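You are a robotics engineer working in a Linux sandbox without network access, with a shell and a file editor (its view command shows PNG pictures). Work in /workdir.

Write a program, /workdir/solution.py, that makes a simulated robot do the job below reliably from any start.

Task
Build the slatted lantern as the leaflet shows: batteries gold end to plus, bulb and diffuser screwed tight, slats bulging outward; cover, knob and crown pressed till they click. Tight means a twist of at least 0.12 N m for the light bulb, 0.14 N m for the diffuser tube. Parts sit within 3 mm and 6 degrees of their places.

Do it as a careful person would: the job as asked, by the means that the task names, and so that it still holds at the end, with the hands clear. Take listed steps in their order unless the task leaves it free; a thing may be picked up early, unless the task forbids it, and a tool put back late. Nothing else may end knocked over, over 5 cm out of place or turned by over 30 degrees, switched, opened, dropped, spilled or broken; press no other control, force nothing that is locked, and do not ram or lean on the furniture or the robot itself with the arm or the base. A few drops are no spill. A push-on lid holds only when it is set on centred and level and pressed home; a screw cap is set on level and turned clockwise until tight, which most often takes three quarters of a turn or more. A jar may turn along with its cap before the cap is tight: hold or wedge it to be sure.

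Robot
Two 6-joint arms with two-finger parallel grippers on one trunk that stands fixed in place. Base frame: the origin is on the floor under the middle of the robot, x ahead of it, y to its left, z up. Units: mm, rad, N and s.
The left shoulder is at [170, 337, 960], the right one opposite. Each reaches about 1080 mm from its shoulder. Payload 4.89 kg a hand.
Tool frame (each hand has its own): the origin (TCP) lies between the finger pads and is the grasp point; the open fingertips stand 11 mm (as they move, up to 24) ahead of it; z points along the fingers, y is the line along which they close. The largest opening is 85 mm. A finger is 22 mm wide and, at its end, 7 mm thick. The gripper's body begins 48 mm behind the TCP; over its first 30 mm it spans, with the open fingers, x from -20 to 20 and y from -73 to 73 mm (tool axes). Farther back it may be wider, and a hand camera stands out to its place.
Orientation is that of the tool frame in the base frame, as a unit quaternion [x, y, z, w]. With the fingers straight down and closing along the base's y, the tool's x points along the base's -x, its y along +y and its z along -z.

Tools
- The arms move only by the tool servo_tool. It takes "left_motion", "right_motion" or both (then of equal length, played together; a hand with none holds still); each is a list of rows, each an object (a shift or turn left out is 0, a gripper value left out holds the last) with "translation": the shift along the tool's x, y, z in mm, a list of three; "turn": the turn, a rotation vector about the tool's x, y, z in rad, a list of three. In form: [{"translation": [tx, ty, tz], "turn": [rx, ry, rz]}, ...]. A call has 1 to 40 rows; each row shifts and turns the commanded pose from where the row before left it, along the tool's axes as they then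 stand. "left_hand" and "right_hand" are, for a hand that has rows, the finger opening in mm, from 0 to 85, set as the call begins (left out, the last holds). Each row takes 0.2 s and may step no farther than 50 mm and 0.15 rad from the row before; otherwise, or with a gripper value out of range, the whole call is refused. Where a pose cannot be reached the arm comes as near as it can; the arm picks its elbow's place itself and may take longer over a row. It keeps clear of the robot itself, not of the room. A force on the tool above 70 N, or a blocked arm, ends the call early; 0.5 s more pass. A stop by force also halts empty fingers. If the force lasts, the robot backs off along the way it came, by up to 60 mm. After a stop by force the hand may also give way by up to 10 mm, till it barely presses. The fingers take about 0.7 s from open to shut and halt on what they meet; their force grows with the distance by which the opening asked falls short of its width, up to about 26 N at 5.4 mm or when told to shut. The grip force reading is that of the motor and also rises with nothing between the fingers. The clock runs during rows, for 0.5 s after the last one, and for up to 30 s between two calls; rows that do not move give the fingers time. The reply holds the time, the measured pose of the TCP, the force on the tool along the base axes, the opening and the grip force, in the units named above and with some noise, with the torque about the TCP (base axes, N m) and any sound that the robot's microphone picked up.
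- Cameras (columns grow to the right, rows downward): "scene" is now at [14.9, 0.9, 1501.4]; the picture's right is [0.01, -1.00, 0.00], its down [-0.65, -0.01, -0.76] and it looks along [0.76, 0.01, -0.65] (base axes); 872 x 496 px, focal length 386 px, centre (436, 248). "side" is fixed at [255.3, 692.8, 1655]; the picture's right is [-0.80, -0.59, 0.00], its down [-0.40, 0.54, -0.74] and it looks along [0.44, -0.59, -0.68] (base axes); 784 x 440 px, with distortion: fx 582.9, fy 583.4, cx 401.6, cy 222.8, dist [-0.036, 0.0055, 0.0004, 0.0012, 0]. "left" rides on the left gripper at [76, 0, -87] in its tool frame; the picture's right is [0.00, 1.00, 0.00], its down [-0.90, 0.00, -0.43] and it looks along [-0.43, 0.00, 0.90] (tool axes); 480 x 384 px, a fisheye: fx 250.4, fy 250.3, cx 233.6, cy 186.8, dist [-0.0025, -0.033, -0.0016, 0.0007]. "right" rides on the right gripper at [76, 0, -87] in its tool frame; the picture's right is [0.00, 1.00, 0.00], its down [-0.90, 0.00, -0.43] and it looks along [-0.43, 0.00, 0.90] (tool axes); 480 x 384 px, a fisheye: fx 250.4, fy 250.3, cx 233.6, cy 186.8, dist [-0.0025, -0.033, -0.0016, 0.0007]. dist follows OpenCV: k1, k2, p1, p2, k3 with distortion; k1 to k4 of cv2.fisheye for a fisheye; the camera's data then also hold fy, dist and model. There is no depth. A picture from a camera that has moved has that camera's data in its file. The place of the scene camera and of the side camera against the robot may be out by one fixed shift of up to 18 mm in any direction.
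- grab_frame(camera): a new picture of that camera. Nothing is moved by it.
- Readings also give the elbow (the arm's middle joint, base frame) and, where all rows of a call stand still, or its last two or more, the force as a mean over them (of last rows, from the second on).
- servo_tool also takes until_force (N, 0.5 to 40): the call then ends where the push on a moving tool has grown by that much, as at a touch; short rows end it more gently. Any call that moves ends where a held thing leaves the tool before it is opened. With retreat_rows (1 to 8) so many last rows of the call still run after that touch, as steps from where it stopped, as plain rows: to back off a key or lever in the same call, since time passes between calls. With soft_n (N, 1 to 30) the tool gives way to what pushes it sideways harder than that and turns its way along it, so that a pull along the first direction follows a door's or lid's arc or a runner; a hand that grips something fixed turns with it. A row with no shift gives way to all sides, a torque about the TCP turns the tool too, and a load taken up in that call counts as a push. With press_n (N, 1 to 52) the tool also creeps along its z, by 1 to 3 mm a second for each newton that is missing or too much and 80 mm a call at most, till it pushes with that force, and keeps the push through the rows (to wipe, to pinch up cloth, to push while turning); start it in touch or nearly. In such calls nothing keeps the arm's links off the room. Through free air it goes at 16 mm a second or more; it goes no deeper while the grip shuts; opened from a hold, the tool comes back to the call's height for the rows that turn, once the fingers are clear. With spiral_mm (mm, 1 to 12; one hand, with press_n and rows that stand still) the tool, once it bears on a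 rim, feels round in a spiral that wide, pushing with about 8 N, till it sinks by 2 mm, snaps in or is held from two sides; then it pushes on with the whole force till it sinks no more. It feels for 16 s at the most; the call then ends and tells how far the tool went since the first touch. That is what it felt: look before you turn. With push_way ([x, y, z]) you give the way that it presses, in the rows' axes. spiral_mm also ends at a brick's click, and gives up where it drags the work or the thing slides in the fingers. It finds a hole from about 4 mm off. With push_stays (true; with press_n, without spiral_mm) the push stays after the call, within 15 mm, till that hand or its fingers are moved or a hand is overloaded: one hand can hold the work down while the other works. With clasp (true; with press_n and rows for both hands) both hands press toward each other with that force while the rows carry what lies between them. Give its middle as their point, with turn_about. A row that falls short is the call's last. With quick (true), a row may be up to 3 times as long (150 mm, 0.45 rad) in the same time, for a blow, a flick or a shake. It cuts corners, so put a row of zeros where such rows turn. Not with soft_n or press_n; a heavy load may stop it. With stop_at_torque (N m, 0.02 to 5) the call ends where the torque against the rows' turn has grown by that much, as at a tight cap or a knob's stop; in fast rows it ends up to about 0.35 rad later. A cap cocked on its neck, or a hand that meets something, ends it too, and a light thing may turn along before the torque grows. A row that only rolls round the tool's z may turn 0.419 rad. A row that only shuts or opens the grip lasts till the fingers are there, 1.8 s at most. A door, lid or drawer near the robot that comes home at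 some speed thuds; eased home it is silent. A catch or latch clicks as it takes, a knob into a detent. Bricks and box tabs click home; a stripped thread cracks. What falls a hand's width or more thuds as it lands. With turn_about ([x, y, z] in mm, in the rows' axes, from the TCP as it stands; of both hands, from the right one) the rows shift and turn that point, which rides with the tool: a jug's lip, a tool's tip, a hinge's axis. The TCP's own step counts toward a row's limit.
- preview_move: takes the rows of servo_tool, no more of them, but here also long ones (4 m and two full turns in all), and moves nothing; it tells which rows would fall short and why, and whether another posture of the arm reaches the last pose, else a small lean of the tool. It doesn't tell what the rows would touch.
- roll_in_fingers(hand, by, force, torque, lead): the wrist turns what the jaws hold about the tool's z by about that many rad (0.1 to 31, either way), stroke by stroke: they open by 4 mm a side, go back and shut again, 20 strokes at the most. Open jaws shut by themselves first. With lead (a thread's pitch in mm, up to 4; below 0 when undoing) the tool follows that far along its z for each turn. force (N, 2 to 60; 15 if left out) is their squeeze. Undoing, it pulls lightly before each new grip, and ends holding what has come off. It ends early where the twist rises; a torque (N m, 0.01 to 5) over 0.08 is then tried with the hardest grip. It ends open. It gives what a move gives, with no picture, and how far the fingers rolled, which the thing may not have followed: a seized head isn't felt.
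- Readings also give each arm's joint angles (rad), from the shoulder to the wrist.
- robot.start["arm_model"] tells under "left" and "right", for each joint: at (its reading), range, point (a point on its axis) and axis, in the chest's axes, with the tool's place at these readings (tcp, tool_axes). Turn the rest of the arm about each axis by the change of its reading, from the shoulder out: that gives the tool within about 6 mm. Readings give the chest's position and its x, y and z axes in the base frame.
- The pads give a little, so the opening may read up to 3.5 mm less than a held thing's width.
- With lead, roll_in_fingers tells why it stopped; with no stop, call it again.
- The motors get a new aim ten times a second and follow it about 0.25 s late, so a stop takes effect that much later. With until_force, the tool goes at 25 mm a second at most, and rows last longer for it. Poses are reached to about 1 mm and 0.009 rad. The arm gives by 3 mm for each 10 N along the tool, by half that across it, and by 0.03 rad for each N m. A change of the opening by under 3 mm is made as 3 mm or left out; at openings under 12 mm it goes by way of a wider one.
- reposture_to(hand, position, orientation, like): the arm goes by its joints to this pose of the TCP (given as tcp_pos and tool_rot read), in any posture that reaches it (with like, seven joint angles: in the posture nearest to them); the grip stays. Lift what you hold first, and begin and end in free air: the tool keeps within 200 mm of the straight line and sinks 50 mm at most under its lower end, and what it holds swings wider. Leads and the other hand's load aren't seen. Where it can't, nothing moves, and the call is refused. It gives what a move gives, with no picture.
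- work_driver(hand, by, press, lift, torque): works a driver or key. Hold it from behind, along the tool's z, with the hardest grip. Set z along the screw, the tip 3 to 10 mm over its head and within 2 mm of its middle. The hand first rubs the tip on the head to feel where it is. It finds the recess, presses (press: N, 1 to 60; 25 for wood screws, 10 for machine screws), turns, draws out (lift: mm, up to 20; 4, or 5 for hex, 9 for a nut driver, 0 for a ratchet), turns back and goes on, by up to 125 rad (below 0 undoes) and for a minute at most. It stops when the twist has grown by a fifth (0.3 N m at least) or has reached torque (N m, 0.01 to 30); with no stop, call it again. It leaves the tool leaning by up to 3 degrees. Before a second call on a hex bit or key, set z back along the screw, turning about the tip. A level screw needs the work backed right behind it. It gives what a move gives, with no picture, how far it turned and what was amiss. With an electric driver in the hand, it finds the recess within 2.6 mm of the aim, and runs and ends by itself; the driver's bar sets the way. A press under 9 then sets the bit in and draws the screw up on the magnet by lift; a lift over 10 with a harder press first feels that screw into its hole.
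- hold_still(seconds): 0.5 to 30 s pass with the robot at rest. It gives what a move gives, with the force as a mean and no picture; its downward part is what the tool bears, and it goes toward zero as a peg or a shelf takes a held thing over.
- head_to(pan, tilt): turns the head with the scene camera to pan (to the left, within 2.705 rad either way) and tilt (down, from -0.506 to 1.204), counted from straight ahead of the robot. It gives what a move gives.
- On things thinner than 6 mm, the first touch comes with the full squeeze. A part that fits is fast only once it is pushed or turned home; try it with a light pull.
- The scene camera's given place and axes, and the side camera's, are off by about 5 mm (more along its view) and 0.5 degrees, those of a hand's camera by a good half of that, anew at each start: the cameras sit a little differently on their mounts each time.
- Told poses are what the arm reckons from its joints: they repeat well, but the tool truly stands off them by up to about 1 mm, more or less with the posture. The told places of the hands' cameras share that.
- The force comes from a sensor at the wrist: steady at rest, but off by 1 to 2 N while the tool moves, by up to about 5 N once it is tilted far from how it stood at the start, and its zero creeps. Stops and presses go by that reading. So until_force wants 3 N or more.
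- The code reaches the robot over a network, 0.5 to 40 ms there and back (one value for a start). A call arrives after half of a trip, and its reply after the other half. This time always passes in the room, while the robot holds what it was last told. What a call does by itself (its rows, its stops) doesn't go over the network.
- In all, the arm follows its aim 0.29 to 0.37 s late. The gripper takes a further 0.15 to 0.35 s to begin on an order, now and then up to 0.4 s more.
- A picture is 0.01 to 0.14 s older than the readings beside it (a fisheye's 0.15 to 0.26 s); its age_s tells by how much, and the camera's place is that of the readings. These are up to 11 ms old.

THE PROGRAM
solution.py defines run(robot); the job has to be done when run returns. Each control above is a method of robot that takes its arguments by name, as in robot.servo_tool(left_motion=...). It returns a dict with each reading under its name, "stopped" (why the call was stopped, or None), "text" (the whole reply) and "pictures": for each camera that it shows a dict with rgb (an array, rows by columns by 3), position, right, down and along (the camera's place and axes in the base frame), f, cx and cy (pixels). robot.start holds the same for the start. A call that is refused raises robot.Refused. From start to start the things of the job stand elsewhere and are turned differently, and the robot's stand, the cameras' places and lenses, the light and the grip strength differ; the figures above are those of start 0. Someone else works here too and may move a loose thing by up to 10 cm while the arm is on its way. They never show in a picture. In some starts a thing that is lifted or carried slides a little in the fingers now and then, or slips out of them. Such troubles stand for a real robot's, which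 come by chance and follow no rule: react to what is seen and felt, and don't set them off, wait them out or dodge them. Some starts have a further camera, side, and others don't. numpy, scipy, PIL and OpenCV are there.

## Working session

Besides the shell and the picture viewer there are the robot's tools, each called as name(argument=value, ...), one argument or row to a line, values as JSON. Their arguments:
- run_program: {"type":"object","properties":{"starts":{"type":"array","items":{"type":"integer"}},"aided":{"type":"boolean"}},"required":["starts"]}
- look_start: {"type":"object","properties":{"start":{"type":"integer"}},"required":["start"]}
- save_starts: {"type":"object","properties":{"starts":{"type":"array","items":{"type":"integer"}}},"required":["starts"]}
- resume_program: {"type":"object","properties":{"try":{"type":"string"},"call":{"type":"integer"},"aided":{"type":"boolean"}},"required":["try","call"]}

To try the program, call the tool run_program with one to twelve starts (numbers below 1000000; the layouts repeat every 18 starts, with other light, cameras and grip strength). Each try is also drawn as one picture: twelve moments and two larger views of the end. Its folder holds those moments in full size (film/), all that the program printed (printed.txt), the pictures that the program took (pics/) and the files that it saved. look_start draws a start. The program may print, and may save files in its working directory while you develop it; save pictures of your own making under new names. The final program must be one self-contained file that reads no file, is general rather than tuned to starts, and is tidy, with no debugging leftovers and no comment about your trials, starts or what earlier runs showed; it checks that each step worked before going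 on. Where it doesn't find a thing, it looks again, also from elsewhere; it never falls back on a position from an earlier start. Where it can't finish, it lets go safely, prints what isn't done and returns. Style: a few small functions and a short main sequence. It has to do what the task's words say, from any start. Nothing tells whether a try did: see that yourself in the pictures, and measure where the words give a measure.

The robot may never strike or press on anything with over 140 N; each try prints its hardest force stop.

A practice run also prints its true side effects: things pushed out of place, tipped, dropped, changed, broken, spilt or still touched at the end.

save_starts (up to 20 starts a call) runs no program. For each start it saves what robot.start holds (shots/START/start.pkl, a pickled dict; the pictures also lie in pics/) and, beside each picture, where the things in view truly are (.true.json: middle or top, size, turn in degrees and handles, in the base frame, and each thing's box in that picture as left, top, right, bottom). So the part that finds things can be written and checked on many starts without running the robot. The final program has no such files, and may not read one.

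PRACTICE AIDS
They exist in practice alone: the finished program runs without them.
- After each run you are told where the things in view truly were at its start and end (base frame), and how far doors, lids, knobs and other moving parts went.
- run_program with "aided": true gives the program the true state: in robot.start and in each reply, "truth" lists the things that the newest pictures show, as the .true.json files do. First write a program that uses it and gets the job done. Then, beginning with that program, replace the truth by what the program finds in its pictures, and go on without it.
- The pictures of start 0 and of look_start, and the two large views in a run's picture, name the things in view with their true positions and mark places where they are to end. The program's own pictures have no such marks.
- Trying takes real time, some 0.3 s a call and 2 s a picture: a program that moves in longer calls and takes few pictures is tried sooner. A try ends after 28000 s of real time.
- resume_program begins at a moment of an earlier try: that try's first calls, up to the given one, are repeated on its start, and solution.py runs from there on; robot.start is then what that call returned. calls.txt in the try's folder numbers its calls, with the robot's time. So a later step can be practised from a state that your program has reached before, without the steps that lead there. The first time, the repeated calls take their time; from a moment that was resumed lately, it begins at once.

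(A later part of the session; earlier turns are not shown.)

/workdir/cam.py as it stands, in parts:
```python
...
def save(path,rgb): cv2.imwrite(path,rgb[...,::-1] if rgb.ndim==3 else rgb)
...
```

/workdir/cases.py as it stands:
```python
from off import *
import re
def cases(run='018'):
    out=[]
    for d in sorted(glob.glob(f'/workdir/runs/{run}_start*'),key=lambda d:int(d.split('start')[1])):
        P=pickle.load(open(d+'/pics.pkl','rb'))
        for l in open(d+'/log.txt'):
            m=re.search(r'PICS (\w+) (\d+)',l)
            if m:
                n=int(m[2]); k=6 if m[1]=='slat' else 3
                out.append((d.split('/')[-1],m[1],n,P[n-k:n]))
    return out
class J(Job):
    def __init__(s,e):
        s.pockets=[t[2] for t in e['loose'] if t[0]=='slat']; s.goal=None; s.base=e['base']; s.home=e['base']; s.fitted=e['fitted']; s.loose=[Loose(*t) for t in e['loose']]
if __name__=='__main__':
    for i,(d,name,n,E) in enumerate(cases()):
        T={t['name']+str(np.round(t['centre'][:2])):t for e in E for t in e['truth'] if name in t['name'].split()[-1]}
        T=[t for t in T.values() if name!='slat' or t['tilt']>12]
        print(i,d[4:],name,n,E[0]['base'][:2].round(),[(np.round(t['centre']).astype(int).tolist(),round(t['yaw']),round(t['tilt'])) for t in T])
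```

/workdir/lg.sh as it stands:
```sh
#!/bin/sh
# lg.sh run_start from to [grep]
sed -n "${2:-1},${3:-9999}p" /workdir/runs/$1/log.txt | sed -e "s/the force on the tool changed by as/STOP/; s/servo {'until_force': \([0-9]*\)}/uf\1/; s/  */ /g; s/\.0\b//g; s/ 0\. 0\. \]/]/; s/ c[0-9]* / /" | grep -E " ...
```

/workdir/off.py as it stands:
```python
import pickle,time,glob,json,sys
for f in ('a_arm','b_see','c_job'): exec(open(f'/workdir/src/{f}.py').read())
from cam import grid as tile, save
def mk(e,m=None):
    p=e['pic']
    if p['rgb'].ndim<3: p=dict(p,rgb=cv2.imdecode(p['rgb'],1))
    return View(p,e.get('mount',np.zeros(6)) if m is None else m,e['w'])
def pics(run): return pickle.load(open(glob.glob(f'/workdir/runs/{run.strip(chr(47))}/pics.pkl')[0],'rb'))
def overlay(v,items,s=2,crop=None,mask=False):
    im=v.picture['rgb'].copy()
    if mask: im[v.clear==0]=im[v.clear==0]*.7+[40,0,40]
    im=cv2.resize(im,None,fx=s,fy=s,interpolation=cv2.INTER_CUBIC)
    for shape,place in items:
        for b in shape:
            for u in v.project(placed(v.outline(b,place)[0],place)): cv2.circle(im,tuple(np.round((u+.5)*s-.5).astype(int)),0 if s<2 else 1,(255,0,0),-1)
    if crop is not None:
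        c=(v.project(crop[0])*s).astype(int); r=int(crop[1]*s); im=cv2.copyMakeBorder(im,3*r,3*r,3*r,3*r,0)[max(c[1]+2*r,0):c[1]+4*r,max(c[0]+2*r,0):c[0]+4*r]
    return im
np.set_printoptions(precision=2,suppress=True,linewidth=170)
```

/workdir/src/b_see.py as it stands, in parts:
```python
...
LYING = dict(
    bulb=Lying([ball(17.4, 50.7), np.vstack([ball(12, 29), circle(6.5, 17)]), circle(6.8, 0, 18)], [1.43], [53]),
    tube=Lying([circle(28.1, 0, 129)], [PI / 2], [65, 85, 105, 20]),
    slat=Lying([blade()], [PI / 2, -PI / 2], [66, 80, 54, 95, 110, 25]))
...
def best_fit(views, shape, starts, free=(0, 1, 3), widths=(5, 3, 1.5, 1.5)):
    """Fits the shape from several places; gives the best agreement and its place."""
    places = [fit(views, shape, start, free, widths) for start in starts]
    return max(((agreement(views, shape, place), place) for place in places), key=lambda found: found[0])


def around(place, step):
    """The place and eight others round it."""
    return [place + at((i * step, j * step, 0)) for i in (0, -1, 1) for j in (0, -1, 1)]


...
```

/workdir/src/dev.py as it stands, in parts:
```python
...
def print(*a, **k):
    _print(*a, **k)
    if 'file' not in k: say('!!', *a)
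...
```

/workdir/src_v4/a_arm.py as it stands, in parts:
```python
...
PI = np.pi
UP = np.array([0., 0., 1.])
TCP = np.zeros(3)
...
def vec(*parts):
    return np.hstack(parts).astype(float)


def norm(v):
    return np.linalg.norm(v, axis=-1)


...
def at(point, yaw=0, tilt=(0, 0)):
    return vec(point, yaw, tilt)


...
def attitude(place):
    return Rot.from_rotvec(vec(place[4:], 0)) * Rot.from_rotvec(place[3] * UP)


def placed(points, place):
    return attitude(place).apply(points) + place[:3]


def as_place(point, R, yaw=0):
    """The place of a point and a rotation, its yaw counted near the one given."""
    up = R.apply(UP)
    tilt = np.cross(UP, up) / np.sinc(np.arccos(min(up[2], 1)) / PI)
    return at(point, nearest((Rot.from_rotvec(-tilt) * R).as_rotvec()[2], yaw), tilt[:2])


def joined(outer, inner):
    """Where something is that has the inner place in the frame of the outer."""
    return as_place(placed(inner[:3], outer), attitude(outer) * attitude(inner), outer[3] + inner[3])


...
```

run_program(
  starts=[36,37,38,39,40,41,42,43,44,45,46,47],
  aided=true,
)

```text
start 36: the program ran to its end; ended at 1605 s after 859 calls; force stops 0; side effects: none; picture: runs/022_start36/film.png
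truly, at the start (base frame, mm): lantern base middle [834.0, 59.0, 773.0], turned -91.0 degrees; pale slat middle [860.0, 382.0, 816.0], turned 180.0 degrees; dark slat middle [860.0, 253.0, 816.0], turned 180.0 degrees; pale slat middle [860.0, 341.0, 816.0], turned 180.0 degrees; dark slat middle [860.0, 209.0, 816.0], turned 180.0 degrees; pale slat middle [860.0, 297.0, 816.0], turned 180.0 degrees; dark slat middle [760.0, 383.0, 816.0], turned 180.0 degrees; pale slat middle [760.0, 295.0, 816.0], turned 180.0 degrees; dark slat middle [760.0, 341.0, 816.0], turned 180.0 degrees; pale slat middle [760.0, 209.0, 816.0], turned 180.0 degrees; dark slat middle [760.0, 251.0, 816.0], turned 180.0 degrees; reflector ring middle [797.0, -131.0, 750.0], turned -89.0 degrees; lantern battery middle [784.0, -315.0, 751.0], turned -89.0 degrees; lantern battery middle [734.0, -316.0, 751.0], turned -89.0 degrees; battery cover middle [739.0, -219.0, 754.0], turned -89.0 degrees; dimmer knob middle [734.0, -132.0, 752.0], turned -89.0 degrees
truly, at the end (base frame, mm): lantern base middle [766.0, 58.0, 773.0], turned -89.0 degrees; pale slat middle [744.0, 20.0, 831.0], turned -143.0 degrees; dark slat middle [774.0, 118.0, 831.0], turned 109.0 degrees; pale slat middle [743.0, 94.0, 831.0], turned 145.0 degrees; dark slat middle [845.0, 95.0, 831.0], turned 36.0 degrees; pale slat middle [814.0, -2.0, 831.0], turned -71.0 degrees; dark slat middle [731.0, 56.0, 832.0], turned -179.0 degrees; pale slat middle [813.0, 118.0, 831.0], turned 73.0 degrees; dark slat middle [775.0, -2.0, 831.0], turned -107.0 degrees; pale slat middle [857.0, 59.0, 831.0], turned 1.0 degrees; dark slat middle [844.0, 20.0, 832.0], turned -35.0 degrees; reflector ring middle [794.0, 58.0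, 794.0], turned -89.0 degrees; lantern battery middle [694.0, 86.0, 768.0], turned -90.0 degrees; lantern battery middle [676.0, 86.0, 768.0], turned -90.0 degrees; battery cover middle [685.0, 85.0, 770.0], turned -89.0 degrees; dimmer knob middle [685.0, 7.0, 769.0], turned 1.0 degrees

start 37: the program ran to its end; ended at 1530 s after 860 calls; force stops 0; side effects: none; picture: runs/022_start37/film.png
truly, at the start (base frame, mm): lantern base middle [730.0, -42.0, 773.0], turned -94.0 degrees; pale slat middle [779.0, 277.0, 816.0], turned 180.0 degrees; dark slat middle [779.0, 147.0, 816.0], turned -180.0 degrees; pale slat middle [779.0, 235.0, 816.0], turned -180.0 degrees; dark slat middle [779.0, 103.0, 816.0], turned -180.0 degrees; pale slat middle [779.0, 191.0, 816.0], turned -180.0 degrees; dark slat middle [679.0, 277.0, 816.0], turned 180.0 degrees; pale slat middle [679.0, 189.0, 816.0], turned 180.0 degrees; dark slat middle [679.0, 235.0, 816.0], turned -180.0 degrees; pale slat middle [679.0, 103.0, 816.0], turned -180.0 degrees; dark slat middle [679.0, 145.0, 816.0], turned 180.0 degrees; reflector ring middle [693.0, -230.0, 750.0], turned -90.0 degrees; lantern battery middle [679.0, -414.0, 751.0], turned -90.0 degrees; lantern battery middle [629.0, -414.0, 751.0], turned -90.0 degrees; battery cover middle [674.0, -304.0, 754.0], turned 38.0 degrees; dimmer knob middle [630.0, -230.0, 752.0], turned -90.0 degrees
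truly, at the end (base frame, mm): lantern base middle [727.0, -44.0, 773.0], turned -93.0 degrees; pale slat middle [702.0, -79.0, 831.0], turned -147.0 degrees; dark slat middle [803.0, -85.0, 831.0], turned -39.0 degrees; pale slat middle [706.0, -5.0, 831.0], turned 141.0 degrees; dark slat middle [808.0, -11.0, 831.0], turned 33.0 degrees; pale slat middle [777.0, 13.0, 831.0], turned 69.0 degrees; dark slat middle [692.0, -41.0, 831.0], turned 176.0 degrees; pale slat middle [771.0, -106.0, 831.0], turned -75.0 degrees; dark slat middle [734.0, -104.0, 832.0], turned -111.0 degrees; pale slat middle [818.0, -49.0, 831.0], turned -3.0 degrees; dark slat middle [739.0, 16.0, 831.0], turned 105.0 degrees; reflector ring middle [754.0, -45.0, 794.0], turned -90.0 degrees; lantern battery middle [657.0, -11.0, 768.0], turned -94.0 degrees; lantern battery middle [639.0, -10.0, 768.0], turned -93.0 degrees; battery cover middle [648.0, -11.0, 770.0], turned 87.0 degrees; dimmer knob middle [643.0, -89.0, 769.0], turned -3.0 degrees
fit_cap: the cover is not where it was seen

start 38: the program ran to its end; ended at 1553 s after 815 calls; force stops 0; side effects: none; picture: runs/022_start38/film.png
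truly, at the start (base frame, mm): lantern base middle [746.0, -5.0, 773.0], turned -87.0 degrees; pale slat middle [771.0, 317.0, 816.0], turned 175.0 degrees; dark slat middle [759.0, 188.0, 816.0], turned 175.0 degrees; pale slat middle [767.0, 276.0, 816.0], turned 175.0 degrees; dark slat middle [755.0, 144.0, 816.0], turned 175.0 degrees; pale slat middle [763.0, 232.0, 816.0], turned 175.0 degrees; dark slat middle [672.0, 326.0, 816.0], turned 175.0 degrees; pale slat middle [664.0, 238.0, 816.0], turned 175.0 degrees; dark slat middle [668.0, 285.0, 816.0], turned 175.0 degrees; pale slat middle [656.0, 153.0, 816.0], turned 175.0 degrees; dark slat middle [660.0, 195.0, 816.0], turned 175.0 degrees; reflector ring middle [693.0, -180.0, 750.0], turned -90.0 degrees; lantern battery middle [679.0, -364.0, 751.0], turned -90.0 degrees; lantern battery middle [629.0, -364.0, 751.0], turned -90.0 degrees; battery cover middle [624.0, -246.0, 754.0], turned -88.0 degrees; dimmer knob middle [630.0, -180.0, 752.0], turned -90.0 degrees
truly, at the end (base frame, mm): lantern base middle [746.0, -5.0, 773.0], turned -88.0 degrees; pale slat middle [725.0, -43.0, 831.0], turned -142.0 degrees; dark slat middle [826.0, -39.0, 831.0], turned -34.0 degrees; pale slat middle [721.0, 31.0, 831.0], turned 146.0 degrees; dark slat middle [823.0, 35.0, 831.0], turned 39.0 degrees; pale slat middle [791.0, 56.0, 831.0], turned 74.0 degrees; dark slat middle [711.0, -7.0, 831.0], turned -178.0 degrees; pale slat middle [796.0, -63.0, 831.0], turned -69.0 degrees; dark slat middle [757.0, -65.0, 831.0], turned -106.0 degrees; pale slat middle [837.0, -2.0, 831.0], turned 2.0 degrees; dark slat middle [752.0, 55.0, 831.0], turned 110.0 degrees; reflector ring middle [773.0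, -4.0, 794.0], turned -90.0 degrees; lantern battery middle [673.0, 20.0, 768.0], turned -88.0 degrees; lantern battery middle [655.0, 19.0, 768.0], turned -87.0 degrees; battery cover middle [664.0, 19.0, 770.0], turned -88.0 degrees; dimmer knob middle [667.0, -59.0, 769.0], turned -86.0 degrees

start 39: the program ran to its end; ended at 1674 s after 868 calls; force stops 0; side effects: none; picture: runs/022_start39/film.png
truly, at the start (base frame, mm): lantern base middle [891.0, 52.0, 773.0], turned -93.0 degrees; pale slat middle [923.0, 373.0, 816.0], turned 178.0 degrees; dark slat middle [918.0, 244.0, 816.0], turned 178.0 degrees; pale slat middle [922.0, 332.0, 816.0], turned 178.0 degrees; dark slat middle [916.0, 200.0, 816.0], turned 178.0 degrees; pale slat middle [920.0, 288.0, 816.0], turned 178.0 degrees; dark slat middle [824.0, 378.0, 816.0], turned 178.0 degrees; pale slat middle [820.0, 290.0, 816.0], turned 178.0 degrees; dark slat middle [822.0, 336.0, 816.0], turned 178.0 degrees; pale slat middle [816.0, 204.0, 816.0], turned 178.0 degrees; dark slat middle [818.0, 246.0, 816.0], turned 178.0 degrees; reflector ring middle [843.0, -130.0, 750.0], turned -90.0 degrees; lantern battery middle [829.0, -314.0, 751.0], turned -90.0 degrees; lantern battery middle [779.0, -314.0, 751.0], turned -90.0 degrees; battery cover middle [830.0, -205.0, 754.0], turned 87.0 degrees; dimmer knob middle [780.0, -130.0, 752.0], turned -90.0 degrees
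truly, at the end (base frame, mm): lantern base middle [770.0, 50.0, 772.0], turned -92.0 degrees; pale slat middle [745.0, 14.0, 830.0], turned -146.0 degrees; dark slat middle [779.0, 109.0, 831.0], turned 106.0 degrees; pale slat middle [748.0, 88.0, 830.0], turned 142.0 degrees; dark slat middle [850.0, 84.0, 831.0], turned 34.0 degrees; pale slat middle [813.0, -12.0, 831.0], turned -74.0 degrees; dark slat middle [735.0, 51.0, 830.0], turned 178.0 degrees; pale slat middle [819.0, 108.0, 831.0], turned 70.0 degrees; dark slat middle [775.0, -10.0, 831.0], turned -110.0 degrees; pale slat middle [861.0, 47.0, 832.0], turned -2.0 degrees; dark slat middle [847.0, 10.0, 831.0], turned -38.0 degrees; reflector ring middle [798.0, 49.0, 793.0], turned -93.0 degrees; lantern battery middle [700.0, 82.0, 766.0], turned -92.0 degrees; lantern battery middle [682.0, 82.0, 766.0], turned -92.0 degrees; battery cover middle [691.0, 81.0, 768.0], turned 88.0 degrees; dimmer knob middle [688.0, 3.0, 767.0], turned -2.0 degrees

start 40: the program ran to its end; ended at 1618 s after 841 calls; force stops 0; side effects: none; picture: runs/022_start40/film.png
truly, at the start (base frame, mm): lantern base middle [844.0, 10.0, 773.0], turned -86.0 degrees; pale slat middle [879.0, 327.0, 816.0], turned 180.0 degrees; dark slat middle [879.0, 197.0, 816.0], turned -180.0 degrees; pale slat middle [879.0, 285.0, 816.0], turned -180.0 degrees; dark slat middle [879.0, 153.0, 816.0], turned -180.0 degrees; pale slat middle [879.0, 241.0, 816.0], turned -180.0 degrees; dark slat middle [779.0, 327.0, 816.0], turned 180.0 degrees; pale slat middle [779.0, 239.0, 816.0], turned 180.0 degrees; dark slat middle [779.0, 285.0, 816.0], turned -180.0 degrees; pale slat middle [779.0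, 153.0, 816.0], turned -180.0 degrees; dark slat middle [779.0, 195.0, 816.0], turned 180.0 degrees; reflector ring middle [795.0, -188.0, 750.0], turned -90.0 degrees; lantern battery middle [782.0, -372.0, 751.0], turned -90.0 degrees; lantern battery middle [732.0, -372.0, 751.0], turned -90.0 degrees; battery cover middle [772.0, -278.0, 754.0], turned 146.0 degrees; dimmer knob middle [732.0, -188.0, 752.0], turned -90.0 degrees
truly, at the end (base frame, mm): lantern base middle [762.0, 10.0, 773.0], turned -90.0 degrees; pale slat middle [740.0, -28.0, 832.0], turned -144.0 degrees; dark slat middle [771.0, 70.0, 831.0], turned 108.0 degrees; pale slat middle [740.0, 47.0, 831.0], turned 144.0 degrees; dark slat middle [842.0, 46.0, 831.0], turned 35.0 degrees; pale slat middle [807.0, -50.0, 832.0], turned -72.0 degrees; dark slat middle [728.0, 11.0, 831.0], turned 180.0 degrees; pale slat middle [810.0, 69.0, 831.0], turned 71.0 degrees; dark slat middle [770.0, -50.0, 831.0], turned -109.0 degrees; pale slat middle [853.0, 11.0, 832.0], turned 0.0 degrees; dark slat middle [841.0, -27.0, 831.0], turned -37.0 degrees; reflector ring middle [790.0, 10.0, 794.0], turned -90.0 degrees; lantern battery middle [690.0, 40.0, 768.0], turned -91.0 degrees; lantern battery middle [673.0, 40.0, 768.0], turned -91.0 degrees; battery cover middle [682.0, 39.0, 770.0], turned 90.0 degrees; dimmer knob middle [681.0, -39.0, 769.0], turned 0.0 degrees

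start 41: the program ran to its end; ended at 1618 s after 867 calls; force stops 0; side effects: none; picture: runs/022_start41/film.png
truly, at the start (base frame, mm): lantern base middle [784.0, -6.0, 773.0], turned 90.0 degrees; pale slat middle [836.0, 327.0, 816.0], turned -175.0 degrees; dark slat middle [848.0, 198.0, 816.0], turned -175.0 degrees; pale slat middle [840.0, 286.0, 816.0], turned -175.0 degrees; dark slat middle [852.0, 155.0, 816.0], turned -175.0 degrees; pale slat middle [844.0, 242.0, 816.0], turned -175.0 degrees; dark slat middle [737.0, 318.0, 816.0], turned -175.0 degrees; pale slat middle [744.0, 231.0, 816.0], turned -175.0 degrees; dark slat middle [740.0, 277.0, 816.0], turned -175.0 degrees; pale slat middle [752.0, 146.0, 816.0], turned -175.0 degrees; dark slat middle [748.0, 187.0, 816.0], turned -175.0 degrees; reflector ring middle [793.0, -180.0, 750.0], turned -90.0 degrees; lantern battery middle [779.0, -364.0, 751.0], turned -90.0 degrees; lantern battery middle [729.0, -364.0, 751.0], turned -90.0 degrees; battery cover middle [735.0, -268.0, 754.0], turned -90.0 degrees; dimmer knob middle [730.0, -180.0, 752.0], turned -90.0 degrees
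truly, at the end (base frame, mm): lantern base middle [759.0, -4.0, 773.0], turned 91.0 degrees; pale slat middle [667.0, -6.0, 831.0], turned -178.0 degrees; dark slat middle [751.0, -64.0, 831.0], turned -71.0 degrees; pale slat middle [712.0, -65.0, 831.0], turned -107.0 degrees; dark slat middle [749.0, 56.0, 831.0], turned 73.0 degrees; pale slat middle [710.0, 55.0, 831.0], turned 109.0 degrees; dark slat middle [681.0, -43.0, 831.0], turned -143.0 degrees; pale slat middle [782.0, -41.0, 831.0], turned -35.0 degrees; dark slat middle [679.0, 31.0, 831.0], turned 145.0 degrees; pale slat middle [781.0, 33.0, 831.0], turned 37.0 degrees; dark slat middle [793.0, -3.0, 831.0], turned 1.0 degrees; reflector ring middle [730.0, -4.0, 794.0], turned -93.0 degrees; lantern battery middle [849.0, -31.0, 768.0], turned 92.0 degrees; lantern battery middle [831.0, -31.0, 768.0], turned 91.0 degrees; battery cover middle [840.0, -30.0, 770.0], turned -89.0 degrees; dimmer knob middle [839.0, 47.0, 769.0], turned 1.0 degrees
fit_crown: the crown is not where it was seen

start 42: the program ran to its end; ended at 1601 s after 816 calls; force stops 0; side effects: none; picture: runs/022_start42/film.png
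truly, at the start (base frame, mm): lantern base middle [875.0, 3.0, 773.0], turned -86.0 degrees; pale slat middle [909.0, 329.0, 816.0], turned 175.0 degrees; dark slat middle [899.0, 200.0, 816.0], turned 176.0 degrees; pale slat middle [906.0, 288.0, 816.0], turned 176.0 degrees; dark slat middle [896.0, 157.0, 816.0], turned 176.0 degrees; pale slat middle [903.0, 244.0, 816.0], turned 176.0 degrees; dark slat middle [810.0, 337.0, 816.0], turned 175.0 degrees; pale slat middle [803.0, 250.0, 816.0], turned 175.0 degrees; dark slat middle [806.0, 296.0, 816.0], turned 176.0 degrees; pale slat middle [796.0, 164.0, 816.0], turned 176.0 degrees; dark slat middle [799.0, 206.0, 816.0], turned 175.0 degrees; reflector ring middle [843.0, -180.0, 750.0], turned -90.0 degrees; lantern battery middle [829.0, -364.0, 751.0], turned -90.0 degrees; lantern battery middle [779.0, -364.0, 751.0], turned -90.0 degrees; battery cover middle [785.0, -268.0, 754.0], turned -90.0 degrees; dimmer knob middle [780.0, -180.0, 752.0], turned -90.0 degrees
truly, at the end (base frame, mm): lantern base middle [758.0, 7.0, 772.0], turned -98.0 degrees; pale slat middle [729.0, -26.0, 830.0], turned -152.0 degrees; dark slat middle [829.0, -42.0, 831.0], turned -44.0 degrees; pale slat middle [739.0, 47.0, 830.0], turned 136.0 degrees; dark slat middle [840.0, 33.0, 832.0], turned 28.0 degrees; pale slat middle [795.0, -58.0, 831.0], turned -80.0 degrees; dark slat middle [757.0, -53.0, 830.0], turned -116.0 degrees; pale slat middle [812.0, 60.0, 831.0], turned 64.0 degrees; dark slat middle [722.0, 12.0, 830.0], turned 172.0 degrees; pale slat middle [847.0, -5.0, 832.0], turned -8.0 degrees; dark slat middle [774.0, 65.0, 831.0], turned 100.0 degrees; reflector ring middle [785.0, 3.0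, 793.0], turned -97.0 degrees; lantern battery middle [691.0, 46.0, 766.0], turned -98.0 degrees; lantern battery middle [673.0, 49.0, 766.0], turned -98.0 degrees; battery cover middle [682.0, 47.0, 768.0], turned -98.0 degrees; dimmer knob middle [671.0, -31.0, 767.0], turned -9.0 degrees

start 43: the program ran to its end; ended at 2207 s after 1275 calls; force stops 0; side effects: none; picture: runs/022_start43/film.png
truly, at the start (base frame, mm): lantern base middle [782.0, 62.0, 773.0], turned -89.0 degrees; pale slat middle [855.0, 380.0, 816.0], turned -180.0 degrees; dark slat middle [856.0, 250.0, 816.0], turned -180.0 degrees; pale slat middle [855.0, 338.0, 816.0], turned -180.0 degrees; dark slat middle [856.0, 206.0, 816.0], turned -180.0 degrees; pale slat middle [856.0, 294.0, 816.0], turned -180.0 degrees; dark slat middle [755.0, 379.0, 816.0], turned -180.0 degrees; pale slat middle [756.0, 291.0, 816.0], turned -180.0 degrees; dark slat middle [755.0, 338.0, 816.0], turned -180.0 degrees; pale slat middle [756.0, 206.0, 816.0], turned -180.0 degrees; dark slat middle [756.0, 247.0, 816.0], turned -180.0 degrees; reflector ring middle [793.0, -130.0, 750.0], turned -90.0 degrees; lantern battery middle [779.0, -314.0, 751.0], turned -90.0 degrees; lantern battery middle [729.0, -314.0, 751.0], turned -90.0 degrees; battery cover middle [775.0, -201.0, 754.0], turned -7.0 degrees; dimmer knob middle [730.0, -130.0, 752.0], turned -90.0 degrees
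truly, at the end (base frame, mm): lantern base middle [764.0, 61.0, 773.0], turned -88.0 degrees; pale slat middle [743.0, 22.0, 832.0], turned -142.0 degrees; dark slat middle [771.0, 121.0, 831.0], turned 110.0 degrees; pale slat middle [741.0, 99.0, 832.0], turned 146.0 degrees; dark slat middle [842.0, 100.0, 831.0], turned 38.0 degrees; pale slat middle [813.0, 3.0, 831.0], turned -70.0 degrees; dark slat middle [843.0, 342.0, 746.0], turned 12.0 degrees; pale slat middle [810.0, 122.0, 831.0], turned 74.0 degrees; dark slat middle [774.0, 1.0, 831.0], turned -106.0 degrees; pale slat middle [855.0, 63.0, 831.0], turned 2.0 degrees; dark slat middle [844.0, 26.0, 831.0], turned -34.0 degrees; reflector ring middle [792.0, 62.0, 794.0], turned -82.0 degrees; lantern battery middle [691.0, 88.0, 768.0], turned -89.0 degrees; lantern battery middle [673.0, 87.0, 768.0], turned -89.0 degrees; battery cover middle [682.0, 87.0, 770.0], turned -88.0 degrees; dimmer knob middle [684.0, 9.0, 769.0], turned 1.0 degrees
fit_slat: the slat slipped out of the fingers
fit_slat: the fallen slat cannot be gripped
fit_slat: the fallen slat cannot be gripped
fit_slat: the fallen slat cannot be gripped
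fit_slat: the fallen slat cannot be gripped
fit_slat: the fallen slat cannot be gripped
Not done: fit_slat did not work. Missing: ['crown', 'slat']

start 44: the program ran to its end; ended at 2161 s after 1215 calls; force stops 0; side effects: none; picture: runs/022_start44/film.png
truly, at the start (base frame, mm): lantern base middle [800.0, 1.0, 773.0], turned -86.0 degrees; pale slat middle [864.0, 322.0, 816.0], turned 174.0 degrees; dark slat middle [851.0, 194.0, 816.0], turned 174.0 degrees; pale slat middle [859.0, 281.0, 816.0], turned 174.0 degrees; dark slat middle [847.0, 150.0, 816.0], turned 174.0 degrees; pale slat middle [855.0, 238.0, 816.0], turned 174.0 degrees; dark slat middle [764.0, 332.0, 816.0], turned 174.0 degrees; pale slat middle [755.0, 245.0, 816.0], turned 174.0 degrees; dark slat middle [760.0, 291.0, 816.0], turned 174.0 degrees; pale slat middle [747.0, 160.0, 816.0], turned 174.0 degrees; dark slat middle [751.0, 201.0, 816.0], turned 174.0 degrees; reflector ring middle [800.0, -182.0, 750.0], turned -89.0 degrees; lantern battery middle [789.0, -366.0, 751.0], turned -89.0 degrees; lantern battery middle [739.0, -367.0, 751.0], turned -89.0 degrees; battery cover middle [765.0, -259.0, 754.0], turned -14.0 degrees; dimmer knob middle [737.0, -183.0, 752.0], turned -89.0 degrees
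truly, at the end (base frame, mm): lantern base middle [754.0, 2.0, 773.0], turned -90.0 degrees; pale slat middle [731.0, -35.0, 831.0], turned -144.0 degrees; dark slat middle [762.0, 62.0, 831.0], turned 108.0 degrees; pale slat middle [730.0, 38.0, 831.0], turned 144.0 degrees; dark slat middle [833.0, 39.0, 831.0], turned 36.0 degrees; pale slat middle [802.0, -58.0, 831.0], turned -72.0 degrees; dark slat middle [719.0, 1.0, 831.0], turned -180.0 degrees; pale slat middle [801.0, 62.0, 831.0], turned 73.0 degrees; dark slat middle [764.0, -59.0, 832.0], turned -108.0 degrees; pale slat middle [845.0, 2.0, 831.0], turned 0.0 degrees; dark slat middle [833.0, -35.0, 831.0], turned -36.0 degrees; reflector ring middle [781.0, 1.0, 794.0], turned -90.0 degrees; lantern battery middle [681.0, 30.0, 768.0], turned -90.0 degrees; lantern battery middle [664.0, 30.0, 768.0], turned -90.0 degrees; battery cover middle [673.0, 29.0, 770.0], turned -90.0 degrees; dimmer knob middle [673.0, -49.0, 769.0], turned 1.0 degrees
fit_battery: the battery slipped out of the fingers
fit_crown: the crown slipped out of the fingers
fit_crown: the crown slipped out of the fingers

start 45: the program ran to its end; ended at 1712 s after 940 calls; force stops 0; side effects: none; picture: runs/022_start45/film.png
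truly, at the start (base frame, mm): lantern base middle [818.0, -2.0, 773.0], turned -91.0 degrees; pale slat middle [874.0, 356.0, 816.0], turned -179.0 degrees; dark slat middle [877.0, 226.0, 816.0], turned -179.0 degrees; pale slat middle [875.0, 314.0, 816.0], turned -179.0 degrees; dark slat middle [878.0, 182.0, 816.0], turned -179.0 degrees; pale slat middle [876.0, 270.0, 816.0], turned -179.0 degrees; dark slat middle [774.0, 353.0, 816.0], turned -179.0 degrees; pale slat middle [776.0, 265.0, 816.0], turned -179.0 degrees; dark slat middle [775.0, 312.0, 816.0], turned -179.0 degrees; pale slat middle [778.0, 180.0, 816.0], turned -179.0 degrees; dark slat middle [777.0, 221.0, 816.0], turned -179.0 degrees; reflector ring middle [793.0, -180.0, 750.0], turned -90.0 degrees; lantern battery middle [779.0, -364.0, 751.0], turned -90.0 degrees; lantern battery middle [729.0, -364.0, 751.0], turned -90.0 degrees; battery cover middle [749.0, -265.0, 754.0], turned -54.0 degrees; dimmer knob middle [730.0, -180.0, 752.0], turned -90.0 degrees
truly, at the end (base frame, mm): lantern base middle [752.0, -3.0, 773.0], turned -88.0 degrees; pale slat middle [729.0, -40.0, 832.0], turned -142.0 degrees; dark slat middle [759.0, 57.0, 831.0], turned 110.0 degrees; pale slat middle [728.0, 33.0, 831.0], turned 146.0 degrees; dark slat middle [829.0, 36.0, 831.0], turned 37.0 degrees; pale slat middle [801.0, -62.0, 831.0], turned -70.0 degrees; dark slat middle [717.0, -5.0, 831.0], turned -178.0 degrees; pale slat middle [797.0, 58.0, 831.0], turned 74.0 degrees; dark slat middle [762.0, -63.0, 831.0], turned -106.0 degrees; pale slat middle [842.0, -1.0, 831.0], turned 2.0 degrees; dark slat middle [832.0, -38.0, 831.0], turned -34.0 degrees; reflector ring middle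 [780.0, -3.0, 794.0], turned -90.0 degrees; lantern battery middle [679.0, 23.0, 768.0], turned -89.0 degrees; lantern battery middle [661.0, 23.0, 768.0], turned -89.0 degrees; battery cover middle [670.0, 22.0, 770.0], turned -88.0 degrees; dimmer knob middle [672.0, -56.0, 769.0], turned 1.0 degrees

start 46: the program ran to its end; ended at 1541 s after 850 calls; force stops 0; side effects: none; picture: runs/022_start46/film.png
truly, at the start (base frame, mm): lantern base middle [814.0, 60.0, 773.0], turned -91.0 degrees; pale slat middle [845.0, 394.0, 816.0], turned -172.0 degrees; dark slat middle [862.0, 266.0, 816.0], turned -172.0 degrees; pale slat middle [850.0, 353.0, 816.0], turned -172.0 degrees; dark slat middle [868.0, 222.0, 816.0], turned -172.0 degrees; pale slat middle [856.0, 309.0, 816.0], turned -172.0 degrees; dark slat middle [746.0, 380.0, 816.0], turned -172.0 degrees; pale slat middle [758.0, 293.0, 816.0], turned -172.0 degrees; dark slat middle [751.0, 339.0, 816.0], turned -172.0 degrees; pale slat middle [769.0, 208.0, 816.0], turned -172.0 degrees; dark slat middle [764.0, 249.0, 816.0], turned -172.0 degrees; reflector ring middle [792.0, -130.0, 750.0], turned -90.0 degrees; lantern battery middle [778.0, -314.0, 751.0], turned -90.0 degrees; lantern battery middle [728.0, -314.0, 751.0], turned -90.0 degrees; battery cover middle [734.0, -218.0, 754.0], turned -90.0 degrees; dimmer knob middle [729.0, -130.0, 752.0], turned -90.0 degrees
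truly, at the end (base frame, mm): lantern base middle [768.0, 59.0, 773.0], turned -91.0 degrees; pale slat middle [744.0, 23.0, 831.0], turned -145.0 degrees; dark slat middle [779.0, 120.0, 832.0], turned 107.0 degrees; pale slat middle [746.0, 97.0, 831.0], turned 143.0 degrees; dark slat middle [847.0, 95.0, 831.0], turned 35.0 degrees; pale slat middle [814.0, -1.0, 831.0], turned -73.0 degrees; dark slat middle [733.0, 60.0, 831.0], turned 179.0 degrees; pale slat middle [816.0, 118.0, 831.0], turned 71.0 degrees; dark slat middle [775.0, -1.0, 831.0], turned -108.0 degrees; pale slat middle [859.0, 58.0, 831.0], turned -1.0 degrees; dark slat middle [846.0, 21.0, 831.0], turned -37.0 degrees; reflector ring middle [796.0, 59.0, 794.0], turned -91.0 degrees; lantern battery middle [696.0, 89.0, 768.0], turned -91.0 degrees; lantern battery middle [678.0, 90.0, 768.0], turned -91.0 degrees; battery cover middle [687.0, 89.0, 770.0], turned -91.0 degrees; dimmer knob middle [686.0, 11.0, 769.0], turned -1.0 degrees

start 47: the program ran to its end; ended at 1689 s after 897 calls; force stops 0; side effects: none; picture: runs/022_start47/film.png
truly, at the start (base frame, mm): lantern base middle [737.0, 47.0, 773.0], turned -92.0 degrees; pale slat middle [752.0, 401.0, 816.0], turned -177.0 degrees; dark slat middle [758.0, 271.0, 816.0], turned -177.0 degrees; pale slat middle [754.0, 359.0, 816.0], turned -177.0 degrees; dark slat middle [760.0, 227.0, 816.0], turned -177.0 degrees; pale slat middle [756.0, 315.0, 816.0], turned -177.0 degrees; dark slat middle [652.0, 396.0, 816.0], turned -177.0 degrees; pale slat middle [657.0, 308.0, 816.0], turned -177.0 degrees; dark slat middle [654.0, 355.0, 816.0], turned -177.0 degrees; pale slat middle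 [661.0, 223.0, 816.0], turned -177.0 degrees; dark slat middle [659.0, 264.0, 816.0], turned -177.0 degrees; reflector ring middle [693.0, -130.0, 750.0], turned -90.0 degrees; lantern battery middle [679.0, -314.0, 751.0], turned -90.0 degrees; lantern battery middle [629.0, -314.0, 751.0], turned -90.0 degrees; battery cover middle [662.0, -224.0, 754.0], turned -56.0 degrees; dimmer knob middle [630.0, -130.0, 752.0], turned -90.0 degrees
truly, at the end (base frame, mm): lantern base middle [736.0, 47.0, 773.0], turned -94.0 degrees; pale slat middle [710.0, 12.0, 831.0], turned -148.0 degrees; dark slat middle [748.0, 106.0, 831.0], turned 104.0 degrees; pale slat middle [779.0, -16.0, 831.0], turned -76.0 degrees; dark slat middle [818.0, 77.0, 832.0], turned 32.0 degrees; pale slat middle [826.0, 41.0, 831.0], turned -4.0 degrees; dark slat middle [742.0, -14.0, 832.0], turned -112.0 degrees; pale slat middle [715.0, 85.0, 831.0], turned 140.0 degrees; dark slat middle [701.0, 50.0, 831.0], turned 176.0 degrees; pale slat middle [787.0, 103.0, 831.0], turned 68.0 degrees; dark slat middle [811.0, 3.0, 832.0], turned -40.0 degrees; reflector ring middle [764.0, 46.0, 794.0], turned -91.0 degrees; lantern battery middle [666.0, 81.0, 768.0], turned -93.0 degrees; lantern battery middle [648.0, 82.0, 768.0], turned -93.0 degrees; battery cover middle [657.0, 80.0, 770.0], turned -94.0 degrees; dimmer knob middle [651.0, 3.0, 769.0], turned -3.0 degrees
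```

```bash
cd /workdir; ./lg.sh 022_start43 1 9999 'slipped|left the|guess|closer|close |!!' | sed 's/^\[[0-9]*s /[/' | cut -c1-165 | head -48
```

```text
[p87] servo {} [791.1 319.7 945.5] F [ 0.3 -0.1 0.6] Tz 0.03 w 0 the held thing left the tool; the co 
[p87] !! fit_slat: the slat slipped out of the fingers
[p93] guess 0.87 0.99 [829. 338. 748.] tilt 89 true [828, 338, 746] y-3 t90
[p93] guess 0.81 0.97 [828. 339. 751.] tilt 87 true [828, 338, 746] y-3 t90
[p93] guess 0.79 0.93 [830. 352. 748.] tilt 92 true [828, 338, 746] y-3 t90
[p95] closer [-0.72 -0.87 -0.82] 0.85
[p95] close left hold [ -8. -10. 110.] off [ -0.44 0.05 -14.93 6.28] w 26.7 0 hand [817.6 298.7 773.5 -1.6 -0. -0.3]
[p97] closer NONE
[p97] !! fit_slat: the fallen slat cannot be gripped
[p103] guess 0.89 0.98 [830. 338. 750.] tilt 90 true [830, 339, 746] y12 t90
[p103] guess 0.82 0.88 [833. 323. 750.] tilt 90 true [830, 339, 746] y12 t90
[p105] closer [-2.04 0.18 5.2 ] 0.85
[p105] close left hold [ -8. 10. 110.] off [ 0.14 0.46 -13.07 0. -0.01 -0. ] w 26.7 0 hand [811.5 374.8 773.5 1.8 0. -0.3]
[p107] closer [-4.1 7.28 13.05] 0.61
[p109] closer [-4.23 -0.88 -2.62] 0.67
[p109] close left hold [-9. 10. 25.] off [-0.24 0.81 -5.7 0.] w 27.6 0 hand [825.3 301.1 776. 1.7 -0.1 -0.4]
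[p111] closer NONE
[p111] !! fit_slat: the fallen slat cannot be gripped
[p117] guess 0.9 0.93 [843. 340. 748.] tilt 89 true [843, 342, 746] y12 t90
[p117] guess 0.88 0.94 [842. 339. 752.] tilt 91 true [843, 342, 746] y12 t90
[p117] guess 0.81 0.83 [845. 322. 753.] tilt 89 true [843, 342, 746] y12 t90
[p119] closer [-0.35 -0.17 -0.22] 0.84
[p119] close left hold [ -8. -10. 110.] off [ 0.58 0.37 -23.27 6.28 0. -0. ] w 26.7 35.3 hand [846.4 302.2 780.6 -1.4 0. -0. ]
[p121] closer [-0.26 -0.12 -2.5 ] 0.86
[p121] close left hold [-10. -10. 66.] off [ -0.34 -0.15 -23.05 6.28 0. -0. ] w 31 39.1 hand [838.7 345. 779. -1.4 0. -0.1]
[p123] closer [ 0.47 0.1 -1.52] 0.82
[p123] close left hold [-10. -10. 80.] off [ -0.52 -0.32 -18.26 6.29 -0. 0.01] w 30.9 39.1 hand [837.2 330.7 774.9 -1.4 0. -0.3]
[p125] closer [-0.05 0.39 1.41] 0.81
[p125] close left hold [ -9. -10. 95.] off [ -0.25 0.04 -23.73 6.28 -0. -0. ] w 29.3 39.1 hand [845. 317.3 780.1 -1.4 -0. -0. ]
[p127] closer [-0.49 0.93 2.07] 0.84
[p127] close left hold [ -8. -10. 110.] off [ 0.65 -0. -24.47 6.29 -0. -0. ] w 26.7 35.3 hand [850.4 304. 782.6 1.8 -0. 0.1]
[p129] closer [ 0.36 -1.33 0.27] 0.83
[p129] close left hold [ -8. -10. 110.] off [ 0.49 0. -21.76 6.28 0. -0. ] w 26.7 35.3 hand [844.2 301.4 778.7 -1.4 0. -0.1]
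[p129] !! fit_slat: the fallen slat cannot be gripped
[p135] guess 0.89 0.99 [843. 341. 748.] tilt 89 true [843, 342, 746] y12 t90
[p135] guess 0.89 0.97 [842. 339. 752.] tilt 91 true [843, 342, 746] y12 t90
[p135] guess 0.78 0.85 [845. 321. 753.] tilt 89 true [843, 342, 746] y12 t90
[p137] closer [-0.69 -0.74 -0.42] 0.82
[p137] close left hold [ -8. -10. 110.] off [ -0.31 -0.69 -20.03 6.29 -0. -0. ] w 26.7 35.3 hand [844. 300.9 777.9 -1.4 0. -0.2]
[p139] closer [ 0.42 -0.04 -2.33] 0.82
[p139] close left hold [-10. -10. 66.] off [ -0.38 0.01 -19.97 6.29] w 31 39.1 hand [834.9 343.7 775.4 -1.4 0. -0.2]
[p141] closer [-0.16 0.57 0.51] 0.82
[p141] close left hold [ -9. -10. 95.] off [ -0.52 0.38 -24.71 6.28 -0. 0. ] w 29.3 36 hand [845.8 317.4 781. -1.4 -0. -0. ]
[p143] closer [-0.22 -0.4 0.54] 0.82
[p143] close left hold [ -8. -10. 110.] off [ -0.01 -0.44 -22.24 6.28 -0. 0. ] w 26.7 36.5 hand [845.8 302.1 779.3 -1.4 -0. -0.1]
[p145] closer [-0.21 0.26 2.08] 0.84
[p145] close left hold [-10. -10. 80.] off [ -0.27 0.72 -23.7 6.28 0. -0. ] w 30.9 39.1 hand [845.1 333.1 781.5 1.8 -0. 0. ]
[p147] closer [0.26 0.14 0.22] 0.81
```

```bash
cd /workdir && ./lg.sh 022_start44 1 9999 'slipped|left the|guess|closer|close |!!|crown|tube top|pressed|snap|click' | cut -c1-165 | tail -42
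```

```text
[198s p25] servo {} [730. 31.3 810.4] F [-0.1 -0.2 -0.3] Tz -0.01 w 0 the held thing left the tool; the co 
[198s p25] !! fit_battery: the battery slipped out of the fingers
[218s p31] guess 0.8 0.75 [733. 26. 771.] tilt 4 true [729, 25, 768] y-86 t14
[235s p33] closer [-3.2 -0.99 -2.74] 0.73
[249s p33] close right hold [ 0. 6. 26.] off [ 0.52 -0.52 -3.16 0. -0. 0. ] w 48 55.9 hand [735.6 26.1 790.5 -0. -0. -0. ]
[263s p35] closer [-1.87 1.21 3.56] 0.65
[272s p35] close right hold [ 0. 0. 26.] off [-0.17 0.47 -4.91 -0. 0. -0. ] w 48 55.9 hand [728.7 19.6 795.1 0.1 0.2 0. ]
[288s p37] closer [ 4.1 2.54 -0.38] 0.81
[302s p37] close right hold [-10. 0. 26.] off [ 0.16 0.38 0.01 -0.] w 13.9 14 hand [730.2 33.6 791.7 1.6 0.2 0. ]
[411s p44] uf16 [725.9 18.3 798.2] F [-2.5 -1.6 10.8] Tz 0.04 w 0 snap 
[412s p44] pressed 16 off -2.2
[477s p48] uf16 [707.3 14.7 797.7] F [-0.1 -1.9 11.6] Tz 0.04 w 0 snap 
[478s p48] pressed 16 off -2.7
[556s p52] pressed 16 off -0.3
[568s p52] uf26 [724.3 -62.8 800.9] F [-5.7 -3.2 21.9] Tz 0.01 w 0 snap 
[568s p52] pressed 26 off -1.5
[647s p56] pressed 16 off -0.1
[658s p56] uf26 [715.3 15.6 803.3] F [-5.5 -3. 21.3] Tz 0.01 w 0 snap 
[660s p56] pressed 26 off -1.6
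[992s p68] pressed 4 off -0.8
[1143s p72] pressed 4 off -0.8
[1887s p114] tube top [-0.68 -0.72 35.16]
[1898s p116] part crown [ 905.89 -334.89 744.62] 0.85 
[1911s p116] servo {} [ 838.2 -246.5 810.9] F [-0.2 0.9 -0.9] Tz 0 w 0 the held thing left the tool; the co 
[1911s p116] !! fit_crown: the crown slipped out of the fingers
[1930s p122] fallen crown 1
[1930s p122] guess 0.98 1 [ 871. -299. 761.] tilt 0 
[1950s p124] closer [-0.5 0.49 1.28] 0.93
[1965s p124] close right hold [ 0. 0. 42.] off [-0.25 0.13 1.32 0.] w 29.6 29.7 hand [ 870.2 -299. 784.8 -0. 0. -0. ]
[1987s p126] tube top [-1.07 -0.44 36.06]
[2000s p128] part crown [ 905.93 -334.43 744.62] 0.77 
[2013s p128] servo {} [ 846.5 -263.2 810.3] F [-0.1 1.5 -0.4] Tz 0.01 w 0 the held thing left the tool; the co 
[2013s p128] !! fit_crown: the crown slipped out of the fingers
[2032s p134] fallen crown 1
[2032s p134] guess 0.98 1 [ 878. -307. 760.] tilt 0 
[2052s p136] closer [-1.11 0.69 1.96] 0.92
[2066s p136] close right hold [ 0. 0. 42.] off [-0.44 0.45 0.15 0. 0.01 0. ] w 29.6 29.7 hand [ 876.8 -306.7 786.1 -0. 0. -0. ]
[2093s p138] tube top [-0.93 -0.88 35.93]
[2108s p140] part crown [ 906.24 -334.28 744.62] 0.79 
[2156s p142] uf16 [782.2 1.8 957.9] F [-1.9 0.4 13.6] Tz 0.02 w 0 snap 
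[2157s p142] pressed 16 off -0
[2157s p142] DONE fit_crown
```

```bash
cd /workdir && cat > t31.py <<'E'
from cases import *
def levelled(place):
    R=attitude(place); pivot=vec(-10,0,66)
    L=Rot.align_vectors([R.apply(UP),UP],[UP,(0,np.sign(R.apply((0,1,0))[2]),0)],[1e3,1])[0]
    return as_place(placed(pivot,place)-L.apply(pivot),L)
ims=[]; sh=LYING['slat'].shape
for d,ks in (('022_start43',(95,105,119,123)),('021_start1',(104,122)),('021_start2',(49,60,72)),('021_start11',(51,)),('021_start14',(46,71)),('021_start9',(71,))):
    P=pics(d)
    for k in ks:
        V=[mk(e) for e in P[k-3:k+1]]
        t=min([t for t in P[k]['truth'] if 'slat' in t['name'] and t['tilt']>40],key=lambda t:norm(vec(t['centre'])-P[k]['place'][:3])); c=vec(t['centre'])
        S=[joined(at(c,np.radians(t['yaw'])+dy),joined(at(TCP,0,(a+pitch,0)),at((10.3,0,-71.5)))) for pitch in (PI/2,-PI/2) for dy in (0,PI) for a in (0,.25,-.25)]
        s,p=best_fit(V,sh,S,range(6)); s,p=best_fit(V,sh,around(p,3),range(6))
        s2,q=best_fit(V,sh,[levelled(p)],(0,1,2,4,5),(2,1.5))
        roll=lambda p:round(float(np.arcsin(attitude(p).apply((1,0,0))[2])),2)
        mid=vec(-10.6,0,71.5)
        print(d[4:],k,c,t['tilt'],'| free',round(s,2),roll(p),(placed(mid,p)-c).round(1),'| level',round(s2,2),roll(q),(placed(mid,q)-c).round(1))
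        if len(ims)<8: ims+=[overlay(V[-1],[(sh,x)],1.6,(c,110)) for x in (p,q)]
save('v/a.png',tile(ims,4))
E
python3 t31.py
```

```text
start43 95 [828. 338. 746.] 90 | free 0.85 0.07 [ 0.5 -1.4  0.7] | level 0.86 0.0 [ 0.5 -1.4  1.1]
start43 105 [830. 339. 746.] 90 | free 0.87 0.02 [-0.6 -0.3  2. ] | level 0.87 0.0 [-0.6 -0.4  2. ]
start43 119 [843. 342. 746.] 90 | free 0.88 -0.07 [-0.  -1.8  1.4] | level 0.86 -0.0 [-0.  -1.9  1.2]
start43 123 [843. 342. 746.] 90 | free 0.84 -0.1 [-0.2 -1.9  0.5] | level 0.82 0.0 [-0.2 -1.9  0.2]
start1 104 [821.  51. 752.] 90 | free 0.81 -0.56 [-0.7 -0.5  1.2] | level 0.72 0.0 [-0.9 -1.7 -2.2]
start1 122 [819.  58. 742.] 90 | free 0.77 0.0 [ 0.3 -0.1 -1.6] | level 0.77 -0.0 [ 0.2 -0.1 -1.6]
start2 49 [650. 113. 754.] 97 | free 0.77 -0.23 [-0.1 -1.9  1.4] | level 0.75 -0.01 [-0.2 -2.   2.3]
start2 60 [607. 215. 753.] 97 | free 0.89 0.05 [-0.2 -0.7  1.2] | level 0.88 0.0 [-0.1 -0.9  1.1]
start2 72 [600. 206. 752.] 96 | free 0.85 -0.13 [-0.4 -0.8  0.6] | level 0.83 0.0 [-0.5 -0.7  0.7]
start11 51 [681. 143. 766.] 76 | free 0.89 0.02 [0.1 1.2 1.1] | level 0.89 0.0 [0.  1.3 1.1]
start14 46 [734.  92. 773.] 77 | free 0.79 0.23 [ 1.   1.2 -1.8] | level 0.78 0.0 [ 1.   1.5 -1. ]
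start14 71 [767. 230. 760.] 90 | free 0.84 -0.05 [-0.2  1.9 -0.1] | level 0.85 0.0 [-0.2  1.8 -0.3]
start9 71 [884. 130. 754.] 86 | free 0.75 -0.39 [0.3 0.5 0.3] | level 0.66 0.01 [ 0.3 -0.3 -2.3]
```

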